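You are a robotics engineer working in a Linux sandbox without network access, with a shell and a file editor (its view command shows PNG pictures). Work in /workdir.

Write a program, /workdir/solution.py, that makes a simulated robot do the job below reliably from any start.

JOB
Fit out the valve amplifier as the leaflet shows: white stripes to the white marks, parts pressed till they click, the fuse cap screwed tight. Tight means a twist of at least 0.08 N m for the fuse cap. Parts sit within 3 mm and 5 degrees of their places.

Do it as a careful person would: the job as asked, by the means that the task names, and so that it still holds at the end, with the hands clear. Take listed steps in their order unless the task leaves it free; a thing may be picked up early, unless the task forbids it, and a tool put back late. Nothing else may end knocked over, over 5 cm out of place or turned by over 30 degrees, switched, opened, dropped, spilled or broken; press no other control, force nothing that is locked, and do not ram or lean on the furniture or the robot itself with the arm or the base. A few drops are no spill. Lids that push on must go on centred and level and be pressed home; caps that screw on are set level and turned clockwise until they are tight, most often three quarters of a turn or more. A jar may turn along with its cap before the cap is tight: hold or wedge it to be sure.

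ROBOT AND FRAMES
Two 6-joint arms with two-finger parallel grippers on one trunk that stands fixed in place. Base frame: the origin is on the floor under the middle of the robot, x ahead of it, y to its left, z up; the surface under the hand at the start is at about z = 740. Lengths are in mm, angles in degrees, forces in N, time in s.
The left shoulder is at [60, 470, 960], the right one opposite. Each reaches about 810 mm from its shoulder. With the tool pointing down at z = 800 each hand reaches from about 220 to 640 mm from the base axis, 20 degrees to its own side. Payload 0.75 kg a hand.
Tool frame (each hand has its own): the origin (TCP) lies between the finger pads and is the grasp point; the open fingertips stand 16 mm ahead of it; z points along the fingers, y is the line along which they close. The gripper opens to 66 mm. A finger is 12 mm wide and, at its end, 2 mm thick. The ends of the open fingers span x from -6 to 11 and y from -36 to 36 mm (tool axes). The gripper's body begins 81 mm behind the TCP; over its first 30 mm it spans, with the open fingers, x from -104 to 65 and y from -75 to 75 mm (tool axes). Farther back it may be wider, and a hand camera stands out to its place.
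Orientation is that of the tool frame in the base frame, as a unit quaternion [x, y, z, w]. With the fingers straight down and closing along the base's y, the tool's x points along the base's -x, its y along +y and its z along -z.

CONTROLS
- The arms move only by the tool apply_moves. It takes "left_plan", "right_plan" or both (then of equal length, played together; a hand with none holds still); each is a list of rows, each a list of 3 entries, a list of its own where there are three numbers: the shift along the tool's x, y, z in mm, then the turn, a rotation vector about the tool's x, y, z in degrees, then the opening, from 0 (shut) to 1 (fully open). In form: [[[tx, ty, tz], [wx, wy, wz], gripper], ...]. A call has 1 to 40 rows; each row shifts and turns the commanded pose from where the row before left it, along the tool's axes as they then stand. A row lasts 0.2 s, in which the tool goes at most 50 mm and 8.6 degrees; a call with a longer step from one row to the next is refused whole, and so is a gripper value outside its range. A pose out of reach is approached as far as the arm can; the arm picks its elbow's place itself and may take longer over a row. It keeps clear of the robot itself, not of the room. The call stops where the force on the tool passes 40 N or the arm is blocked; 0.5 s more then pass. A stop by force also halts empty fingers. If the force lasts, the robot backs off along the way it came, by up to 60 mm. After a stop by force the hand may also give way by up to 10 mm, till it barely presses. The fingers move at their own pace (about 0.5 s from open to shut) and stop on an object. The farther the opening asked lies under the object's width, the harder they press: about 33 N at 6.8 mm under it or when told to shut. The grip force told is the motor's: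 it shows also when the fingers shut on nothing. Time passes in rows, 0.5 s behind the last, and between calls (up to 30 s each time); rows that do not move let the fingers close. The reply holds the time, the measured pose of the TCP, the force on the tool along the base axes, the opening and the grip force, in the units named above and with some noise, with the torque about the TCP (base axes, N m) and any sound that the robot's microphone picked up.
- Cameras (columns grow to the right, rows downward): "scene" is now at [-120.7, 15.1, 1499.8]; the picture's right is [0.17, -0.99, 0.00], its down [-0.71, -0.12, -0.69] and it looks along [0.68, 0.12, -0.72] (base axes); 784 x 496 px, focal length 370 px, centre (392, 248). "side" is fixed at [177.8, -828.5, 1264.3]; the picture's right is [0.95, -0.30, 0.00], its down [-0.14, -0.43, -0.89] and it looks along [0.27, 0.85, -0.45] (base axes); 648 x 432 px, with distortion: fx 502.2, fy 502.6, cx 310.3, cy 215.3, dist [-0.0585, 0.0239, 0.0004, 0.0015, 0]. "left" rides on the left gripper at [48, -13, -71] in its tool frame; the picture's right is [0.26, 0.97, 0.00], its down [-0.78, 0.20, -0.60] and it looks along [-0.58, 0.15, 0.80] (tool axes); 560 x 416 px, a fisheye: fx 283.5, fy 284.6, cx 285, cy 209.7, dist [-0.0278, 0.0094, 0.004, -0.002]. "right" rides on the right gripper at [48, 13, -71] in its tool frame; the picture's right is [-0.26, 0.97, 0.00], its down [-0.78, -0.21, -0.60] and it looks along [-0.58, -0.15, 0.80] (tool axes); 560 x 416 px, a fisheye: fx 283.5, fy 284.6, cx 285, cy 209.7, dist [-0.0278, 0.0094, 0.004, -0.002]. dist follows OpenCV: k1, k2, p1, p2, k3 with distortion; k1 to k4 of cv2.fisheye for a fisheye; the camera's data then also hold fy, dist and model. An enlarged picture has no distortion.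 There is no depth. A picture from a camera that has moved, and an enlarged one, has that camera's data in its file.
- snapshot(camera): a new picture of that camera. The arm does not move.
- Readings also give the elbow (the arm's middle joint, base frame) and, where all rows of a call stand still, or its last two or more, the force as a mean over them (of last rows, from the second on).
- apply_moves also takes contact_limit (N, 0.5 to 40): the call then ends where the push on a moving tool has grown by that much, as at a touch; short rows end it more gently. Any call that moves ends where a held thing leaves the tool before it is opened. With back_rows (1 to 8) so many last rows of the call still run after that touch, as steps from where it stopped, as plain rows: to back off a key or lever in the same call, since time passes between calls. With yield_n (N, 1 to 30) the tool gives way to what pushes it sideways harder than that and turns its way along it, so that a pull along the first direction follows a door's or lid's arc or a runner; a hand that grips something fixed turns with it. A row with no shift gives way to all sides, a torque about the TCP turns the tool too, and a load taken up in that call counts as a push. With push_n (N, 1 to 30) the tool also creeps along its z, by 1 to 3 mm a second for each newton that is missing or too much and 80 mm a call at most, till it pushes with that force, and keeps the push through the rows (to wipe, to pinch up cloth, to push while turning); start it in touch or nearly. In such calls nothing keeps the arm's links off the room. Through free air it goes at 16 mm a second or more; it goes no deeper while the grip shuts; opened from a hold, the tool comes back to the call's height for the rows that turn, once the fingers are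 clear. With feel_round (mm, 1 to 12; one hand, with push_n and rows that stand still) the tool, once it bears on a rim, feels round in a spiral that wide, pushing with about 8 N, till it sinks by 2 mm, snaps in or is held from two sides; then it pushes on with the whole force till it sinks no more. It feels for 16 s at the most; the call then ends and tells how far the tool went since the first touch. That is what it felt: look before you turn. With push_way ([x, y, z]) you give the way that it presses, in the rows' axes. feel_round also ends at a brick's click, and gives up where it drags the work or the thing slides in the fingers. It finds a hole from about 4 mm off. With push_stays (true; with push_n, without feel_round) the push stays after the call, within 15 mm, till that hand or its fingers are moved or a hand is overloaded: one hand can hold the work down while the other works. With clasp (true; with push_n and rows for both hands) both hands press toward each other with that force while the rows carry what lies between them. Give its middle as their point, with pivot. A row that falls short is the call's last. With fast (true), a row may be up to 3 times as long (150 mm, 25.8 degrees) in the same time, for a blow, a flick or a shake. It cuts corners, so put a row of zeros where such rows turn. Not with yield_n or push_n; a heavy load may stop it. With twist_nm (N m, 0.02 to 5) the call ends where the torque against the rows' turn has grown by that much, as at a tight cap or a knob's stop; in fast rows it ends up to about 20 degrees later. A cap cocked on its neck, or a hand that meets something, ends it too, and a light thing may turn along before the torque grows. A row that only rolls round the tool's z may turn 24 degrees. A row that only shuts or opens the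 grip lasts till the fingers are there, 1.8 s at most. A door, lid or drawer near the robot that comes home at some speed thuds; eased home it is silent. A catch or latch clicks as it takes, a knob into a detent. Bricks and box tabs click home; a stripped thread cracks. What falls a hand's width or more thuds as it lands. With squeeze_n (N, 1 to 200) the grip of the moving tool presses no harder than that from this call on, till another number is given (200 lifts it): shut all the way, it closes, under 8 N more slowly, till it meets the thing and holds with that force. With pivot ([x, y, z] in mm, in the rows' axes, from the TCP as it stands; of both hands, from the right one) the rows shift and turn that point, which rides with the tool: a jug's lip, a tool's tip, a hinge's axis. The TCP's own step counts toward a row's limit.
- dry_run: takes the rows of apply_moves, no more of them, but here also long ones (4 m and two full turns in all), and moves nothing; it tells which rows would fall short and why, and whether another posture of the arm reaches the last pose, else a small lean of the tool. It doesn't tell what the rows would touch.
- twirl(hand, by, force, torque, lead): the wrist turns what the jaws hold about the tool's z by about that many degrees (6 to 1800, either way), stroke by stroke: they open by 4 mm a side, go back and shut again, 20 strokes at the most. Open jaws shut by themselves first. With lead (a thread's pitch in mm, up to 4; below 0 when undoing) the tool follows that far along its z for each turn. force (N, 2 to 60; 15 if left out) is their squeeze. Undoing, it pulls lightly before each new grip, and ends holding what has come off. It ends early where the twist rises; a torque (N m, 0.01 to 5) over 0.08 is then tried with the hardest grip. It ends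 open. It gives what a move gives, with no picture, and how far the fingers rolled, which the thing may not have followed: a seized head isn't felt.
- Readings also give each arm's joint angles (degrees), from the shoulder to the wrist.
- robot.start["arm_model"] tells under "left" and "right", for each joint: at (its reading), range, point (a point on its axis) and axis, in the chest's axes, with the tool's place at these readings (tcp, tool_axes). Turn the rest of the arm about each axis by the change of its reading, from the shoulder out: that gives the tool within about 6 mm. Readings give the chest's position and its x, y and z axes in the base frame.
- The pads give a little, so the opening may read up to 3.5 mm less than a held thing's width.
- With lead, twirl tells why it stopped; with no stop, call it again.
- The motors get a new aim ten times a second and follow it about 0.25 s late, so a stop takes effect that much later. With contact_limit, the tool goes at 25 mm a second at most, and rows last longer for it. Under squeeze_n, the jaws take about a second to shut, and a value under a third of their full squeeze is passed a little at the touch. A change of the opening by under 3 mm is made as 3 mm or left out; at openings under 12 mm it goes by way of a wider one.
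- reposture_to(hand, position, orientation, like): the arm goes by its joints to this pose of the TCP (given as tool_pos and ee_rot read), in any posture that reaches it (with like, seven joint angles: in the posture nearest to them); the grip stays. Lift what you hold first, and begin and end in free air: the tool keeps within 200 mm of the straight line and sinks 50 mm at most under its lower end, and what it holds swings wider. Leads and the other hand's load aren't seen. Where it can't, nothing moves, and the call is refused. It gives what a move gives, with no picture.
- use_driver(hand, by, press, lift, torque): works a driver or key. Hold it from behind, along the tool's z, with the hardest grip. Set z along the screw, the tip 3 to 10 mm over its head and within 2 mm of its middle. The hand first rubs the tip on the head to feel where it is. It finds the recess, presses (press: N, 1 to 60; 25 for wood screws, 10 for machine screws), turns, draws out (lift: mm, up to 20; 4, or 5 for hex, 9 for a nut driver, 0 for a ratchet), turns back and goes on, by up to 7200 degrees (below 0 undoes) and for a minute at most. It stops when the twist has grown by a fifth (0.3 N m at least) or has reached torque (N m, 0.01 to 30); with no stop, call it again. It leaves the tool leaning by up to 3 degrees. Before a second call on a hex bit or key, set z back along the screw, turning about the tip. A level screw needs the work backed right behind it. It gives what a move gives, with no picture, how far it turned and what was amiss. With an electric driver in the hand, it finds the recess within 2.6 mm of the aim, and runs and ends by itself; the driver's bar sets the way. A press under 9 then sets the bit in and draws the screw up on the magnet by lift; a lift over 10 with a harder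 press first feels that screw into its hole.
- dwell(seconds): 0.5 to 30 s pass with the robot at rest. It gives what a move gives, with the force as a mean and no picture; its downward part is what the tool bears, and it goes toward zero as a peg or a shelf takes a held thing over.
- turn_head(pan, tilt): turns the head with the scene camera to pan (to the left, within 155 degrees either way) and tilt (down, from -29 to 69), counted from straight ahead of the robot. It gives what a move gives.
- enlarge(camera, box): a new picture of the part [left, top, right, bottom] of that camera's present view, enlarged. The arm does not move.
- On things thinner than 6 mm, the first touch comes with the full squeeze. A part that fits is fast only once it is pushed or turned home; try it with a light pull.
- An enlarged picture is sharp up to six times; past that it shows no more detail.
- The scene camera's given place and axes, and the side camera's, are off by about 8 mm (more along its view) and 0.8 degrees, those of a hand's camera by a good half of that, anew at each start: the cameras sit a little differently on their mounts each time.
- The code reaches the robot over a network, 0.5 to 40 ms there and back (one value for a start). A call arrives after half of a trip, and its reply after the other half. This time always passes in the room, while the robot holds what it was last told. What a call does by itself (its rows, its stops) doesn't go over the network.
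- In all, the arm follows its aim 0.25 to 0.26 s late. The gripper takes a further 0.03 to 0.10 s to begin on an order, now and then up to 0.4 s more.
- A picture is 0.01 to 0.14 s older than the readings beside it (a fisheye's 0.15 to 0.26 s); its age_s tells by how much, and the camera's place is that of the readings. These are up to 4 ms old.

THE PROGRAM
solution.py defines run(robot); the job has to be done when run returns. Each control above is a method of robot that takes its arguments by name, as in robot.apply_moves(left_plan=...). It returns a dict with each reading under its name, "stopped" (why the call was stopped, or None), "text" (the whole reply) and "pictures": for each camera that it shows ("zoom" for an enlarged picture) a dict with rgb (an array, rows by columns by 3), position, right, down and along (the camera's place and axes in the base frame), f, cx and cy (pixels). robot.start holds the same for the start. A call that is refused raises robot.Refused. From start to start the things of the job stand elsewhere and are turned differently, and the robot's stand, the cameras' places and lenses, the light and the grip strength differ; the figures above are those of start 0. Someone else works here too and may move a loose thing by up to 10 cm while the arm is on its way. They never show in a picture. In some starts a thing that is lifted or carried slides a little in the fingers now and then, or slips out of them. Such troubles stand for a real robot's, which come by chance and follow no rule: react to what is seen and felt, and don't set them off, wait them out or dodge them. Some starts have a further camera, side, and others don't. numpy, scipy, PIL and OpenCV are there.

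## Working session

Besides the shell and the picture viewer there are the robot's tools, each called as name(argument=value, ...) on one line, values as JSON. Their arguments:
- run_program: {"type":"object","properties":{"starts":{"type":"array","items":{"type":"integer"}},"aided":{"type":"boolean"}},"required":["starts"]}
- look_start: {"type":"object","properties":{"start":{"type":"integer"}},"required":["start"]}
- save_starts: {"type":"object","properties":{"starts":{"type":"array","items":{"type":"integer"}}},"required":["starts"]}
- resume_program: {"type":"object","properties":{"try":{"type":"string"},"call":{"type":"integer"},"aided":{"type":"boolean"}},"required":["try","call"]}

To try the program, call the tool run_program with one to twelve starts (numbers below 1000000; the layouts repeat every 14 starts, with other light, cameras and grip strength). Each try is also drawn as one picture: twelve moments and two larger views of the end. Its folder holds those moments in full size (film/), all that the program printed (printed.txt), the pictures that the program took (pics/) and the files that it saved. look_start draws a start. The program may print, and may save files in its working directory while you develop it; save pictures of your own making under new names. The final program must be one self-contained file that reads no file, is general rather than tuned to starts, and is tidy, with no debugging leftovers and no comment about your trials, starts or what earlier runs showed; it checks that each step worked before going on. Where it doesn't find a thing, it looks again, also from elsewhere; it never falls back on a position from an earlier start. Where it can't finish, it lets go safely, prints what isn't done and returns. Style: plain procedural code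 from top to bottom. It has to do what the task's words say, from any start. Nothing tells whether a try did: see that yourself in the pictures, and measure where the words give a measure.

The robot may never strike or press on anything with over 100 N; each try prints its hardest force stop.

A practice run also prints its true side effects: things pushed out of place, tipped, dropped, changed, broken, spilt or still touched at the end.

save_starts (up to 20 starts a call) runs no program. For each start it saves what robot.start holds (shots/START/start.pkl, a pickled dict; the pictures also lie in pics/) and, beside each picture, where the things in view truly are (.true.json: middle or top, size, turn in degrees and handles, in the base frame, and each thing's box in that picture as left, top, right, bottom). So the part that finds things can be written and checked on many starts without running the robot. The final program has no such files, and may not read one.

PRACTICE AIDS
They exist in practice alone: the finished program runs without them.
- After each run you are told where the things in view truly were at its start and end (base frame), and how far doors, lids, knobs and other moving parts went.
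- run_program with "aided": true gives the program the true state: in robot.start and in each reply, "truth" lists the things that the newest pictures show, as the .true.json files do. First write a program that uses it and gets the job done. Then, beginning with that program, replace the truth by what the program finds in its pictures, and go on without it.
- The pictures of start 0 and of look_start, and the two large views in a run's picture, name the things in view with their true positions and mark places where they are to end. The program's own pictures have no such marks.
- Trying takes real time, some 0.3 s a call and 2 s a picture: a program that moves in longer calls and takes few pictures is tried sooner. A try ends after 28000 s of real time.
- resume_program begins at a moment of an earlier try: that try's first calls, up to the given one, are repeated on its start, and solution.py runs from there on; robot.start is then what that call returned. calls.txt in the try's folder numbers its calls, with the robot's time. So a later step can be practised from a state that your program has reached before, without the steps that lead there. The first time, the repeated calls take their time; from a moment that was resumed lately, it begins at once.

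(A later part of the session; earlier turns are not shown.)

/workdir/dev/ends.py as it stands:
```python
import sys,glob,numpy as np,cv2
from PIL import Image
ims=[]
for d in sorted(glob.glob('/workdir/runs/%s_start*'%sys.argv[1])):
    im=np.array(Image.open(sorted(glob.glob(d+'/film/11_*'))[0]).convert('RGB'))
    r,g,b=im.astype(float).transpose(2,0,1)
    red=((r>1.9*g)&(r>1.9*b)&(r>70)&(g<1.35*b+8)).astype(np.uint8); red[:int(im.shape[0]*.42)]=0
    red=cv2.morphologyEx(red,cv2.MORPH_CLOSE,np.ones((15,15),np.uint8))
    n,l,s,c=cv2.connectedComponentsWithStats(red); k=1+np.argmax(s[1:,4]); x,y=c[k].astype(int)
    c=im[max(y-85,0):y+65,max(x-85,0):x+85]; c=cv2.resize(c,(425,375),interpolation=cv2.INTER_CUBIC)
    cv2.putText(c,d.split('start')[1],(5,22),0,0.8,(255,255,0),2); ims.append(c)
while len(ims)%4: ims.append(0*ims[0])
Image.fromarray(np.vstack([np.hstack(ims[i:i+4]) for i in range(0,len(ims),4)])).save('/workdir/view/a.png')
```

View /workdir/runs/054_start350/film.png

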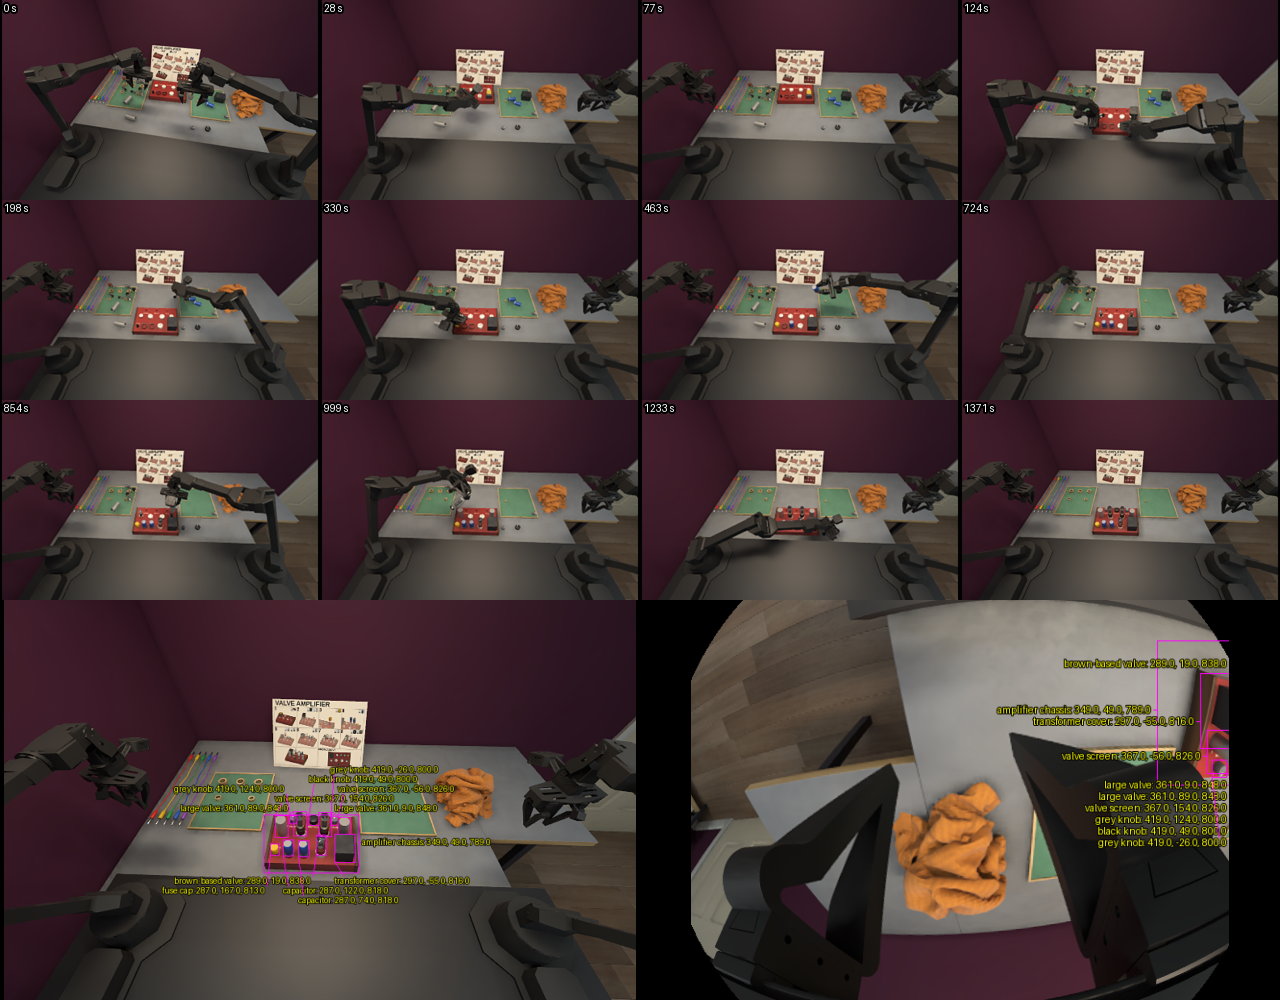

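```bash
cd /workdir; cat runs/054_start350/printed.txt; cmp solution.py /tmp/final_c.py && echo same; grep -nE "open\(|pickle|truth|imwrite|\.save\(" solution.py; grep -n "def tighten" -A32 solution.py; grep -n twirl runs/054_start350/calls.txt
```

```text
The amplifier is fitted out.
same
2630:def tighten(job):
2631-    """Screw the cap down, stroke by stroke, till two strokes running end at a twist that makes it tight."""
2632-    holds = np.array([job.pose @ shift(z=19) @ rz(-turn) @ DOWN @ shift(*-PAD) for turn in np.arange(0, 360, 7.5)])
2633-    hand = min(HANDS, key=lambda hand: np.median(strain(posture(hand, world.chassis @ holds))))
2634-
2635-    def stroke(chassis):
2636-        path = posture(hand, chassis @ holds, 0)
2637-        path = np.roll(path, -np.nan_to_num(np.abs(path[:, 5] + 146 * SIDE[hand]), nan=360).argmin(), 0)[:40]
2638-        if np.isnan(path).any():
2639-            raise Trouble("the fuse cap is out of reach")
2640-        return path
2641-
2642-    park(OTHER[hand])
2643-    arms[hand].opening = 40
2644-    travel(hand, stroke(shift(z=40) @ world.chassis)[0], 2)
2645-    path, stops = stroke(chassis_seen(hand, job)), 0
2646-    start = forward(hand, path[0])
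2647-    straight(hand, start, 6)
2648-    for _ in range(8):
2649-        follow({hand: paced(hand, [joints(hand), path[0]], spin=8.2)})
2650-        settle_at(hand, start, PAD, 1, 3)
2651-        if grip(hand, 0, 28) < 2 * CAP.radius - 6:
2652-            raise Trouble("the fuse cap is not on its holder")
2653-        stops = stops + 1 if play({hand: rows_along(hand, path[1:])}, twist_nm=TIGHT) else 0
2654-        grip(hand, 38)
2655-        if stops == 2:
2656-            return withdraw(hand)
2657-    raise Trouble("the fuse cap does not get tight")
2658-
2659-
2660-# ---------------------------------------------------------------------------------------------
2661-# The job, in the leaflet's order: the part, its place, the height of its foot when it is home
2662-# and the heights above that at which it has to pass a rim.
```

```bash
cd /workdir; export OMP_NUM_THREADS=1; timeout 40 python dev/ends.py 054 | tail -5; grep -n "^TIGHT\|, TIGHT\b.*=\|TIGHT =" solution.py
```

```text
2404:TIGHT = 0.14        # N m
```

View /workdir/view/a.png

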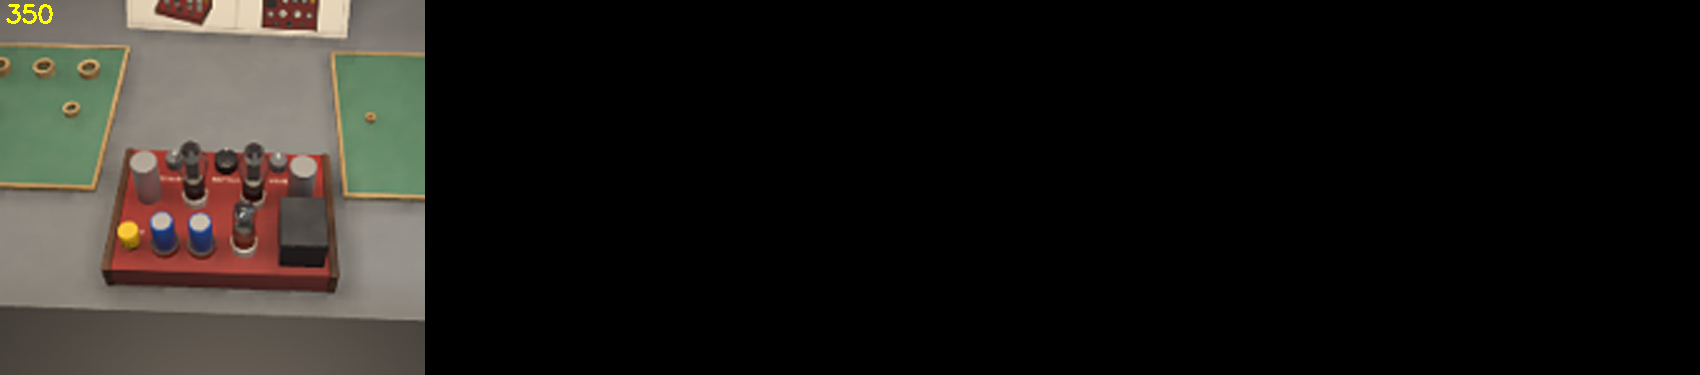

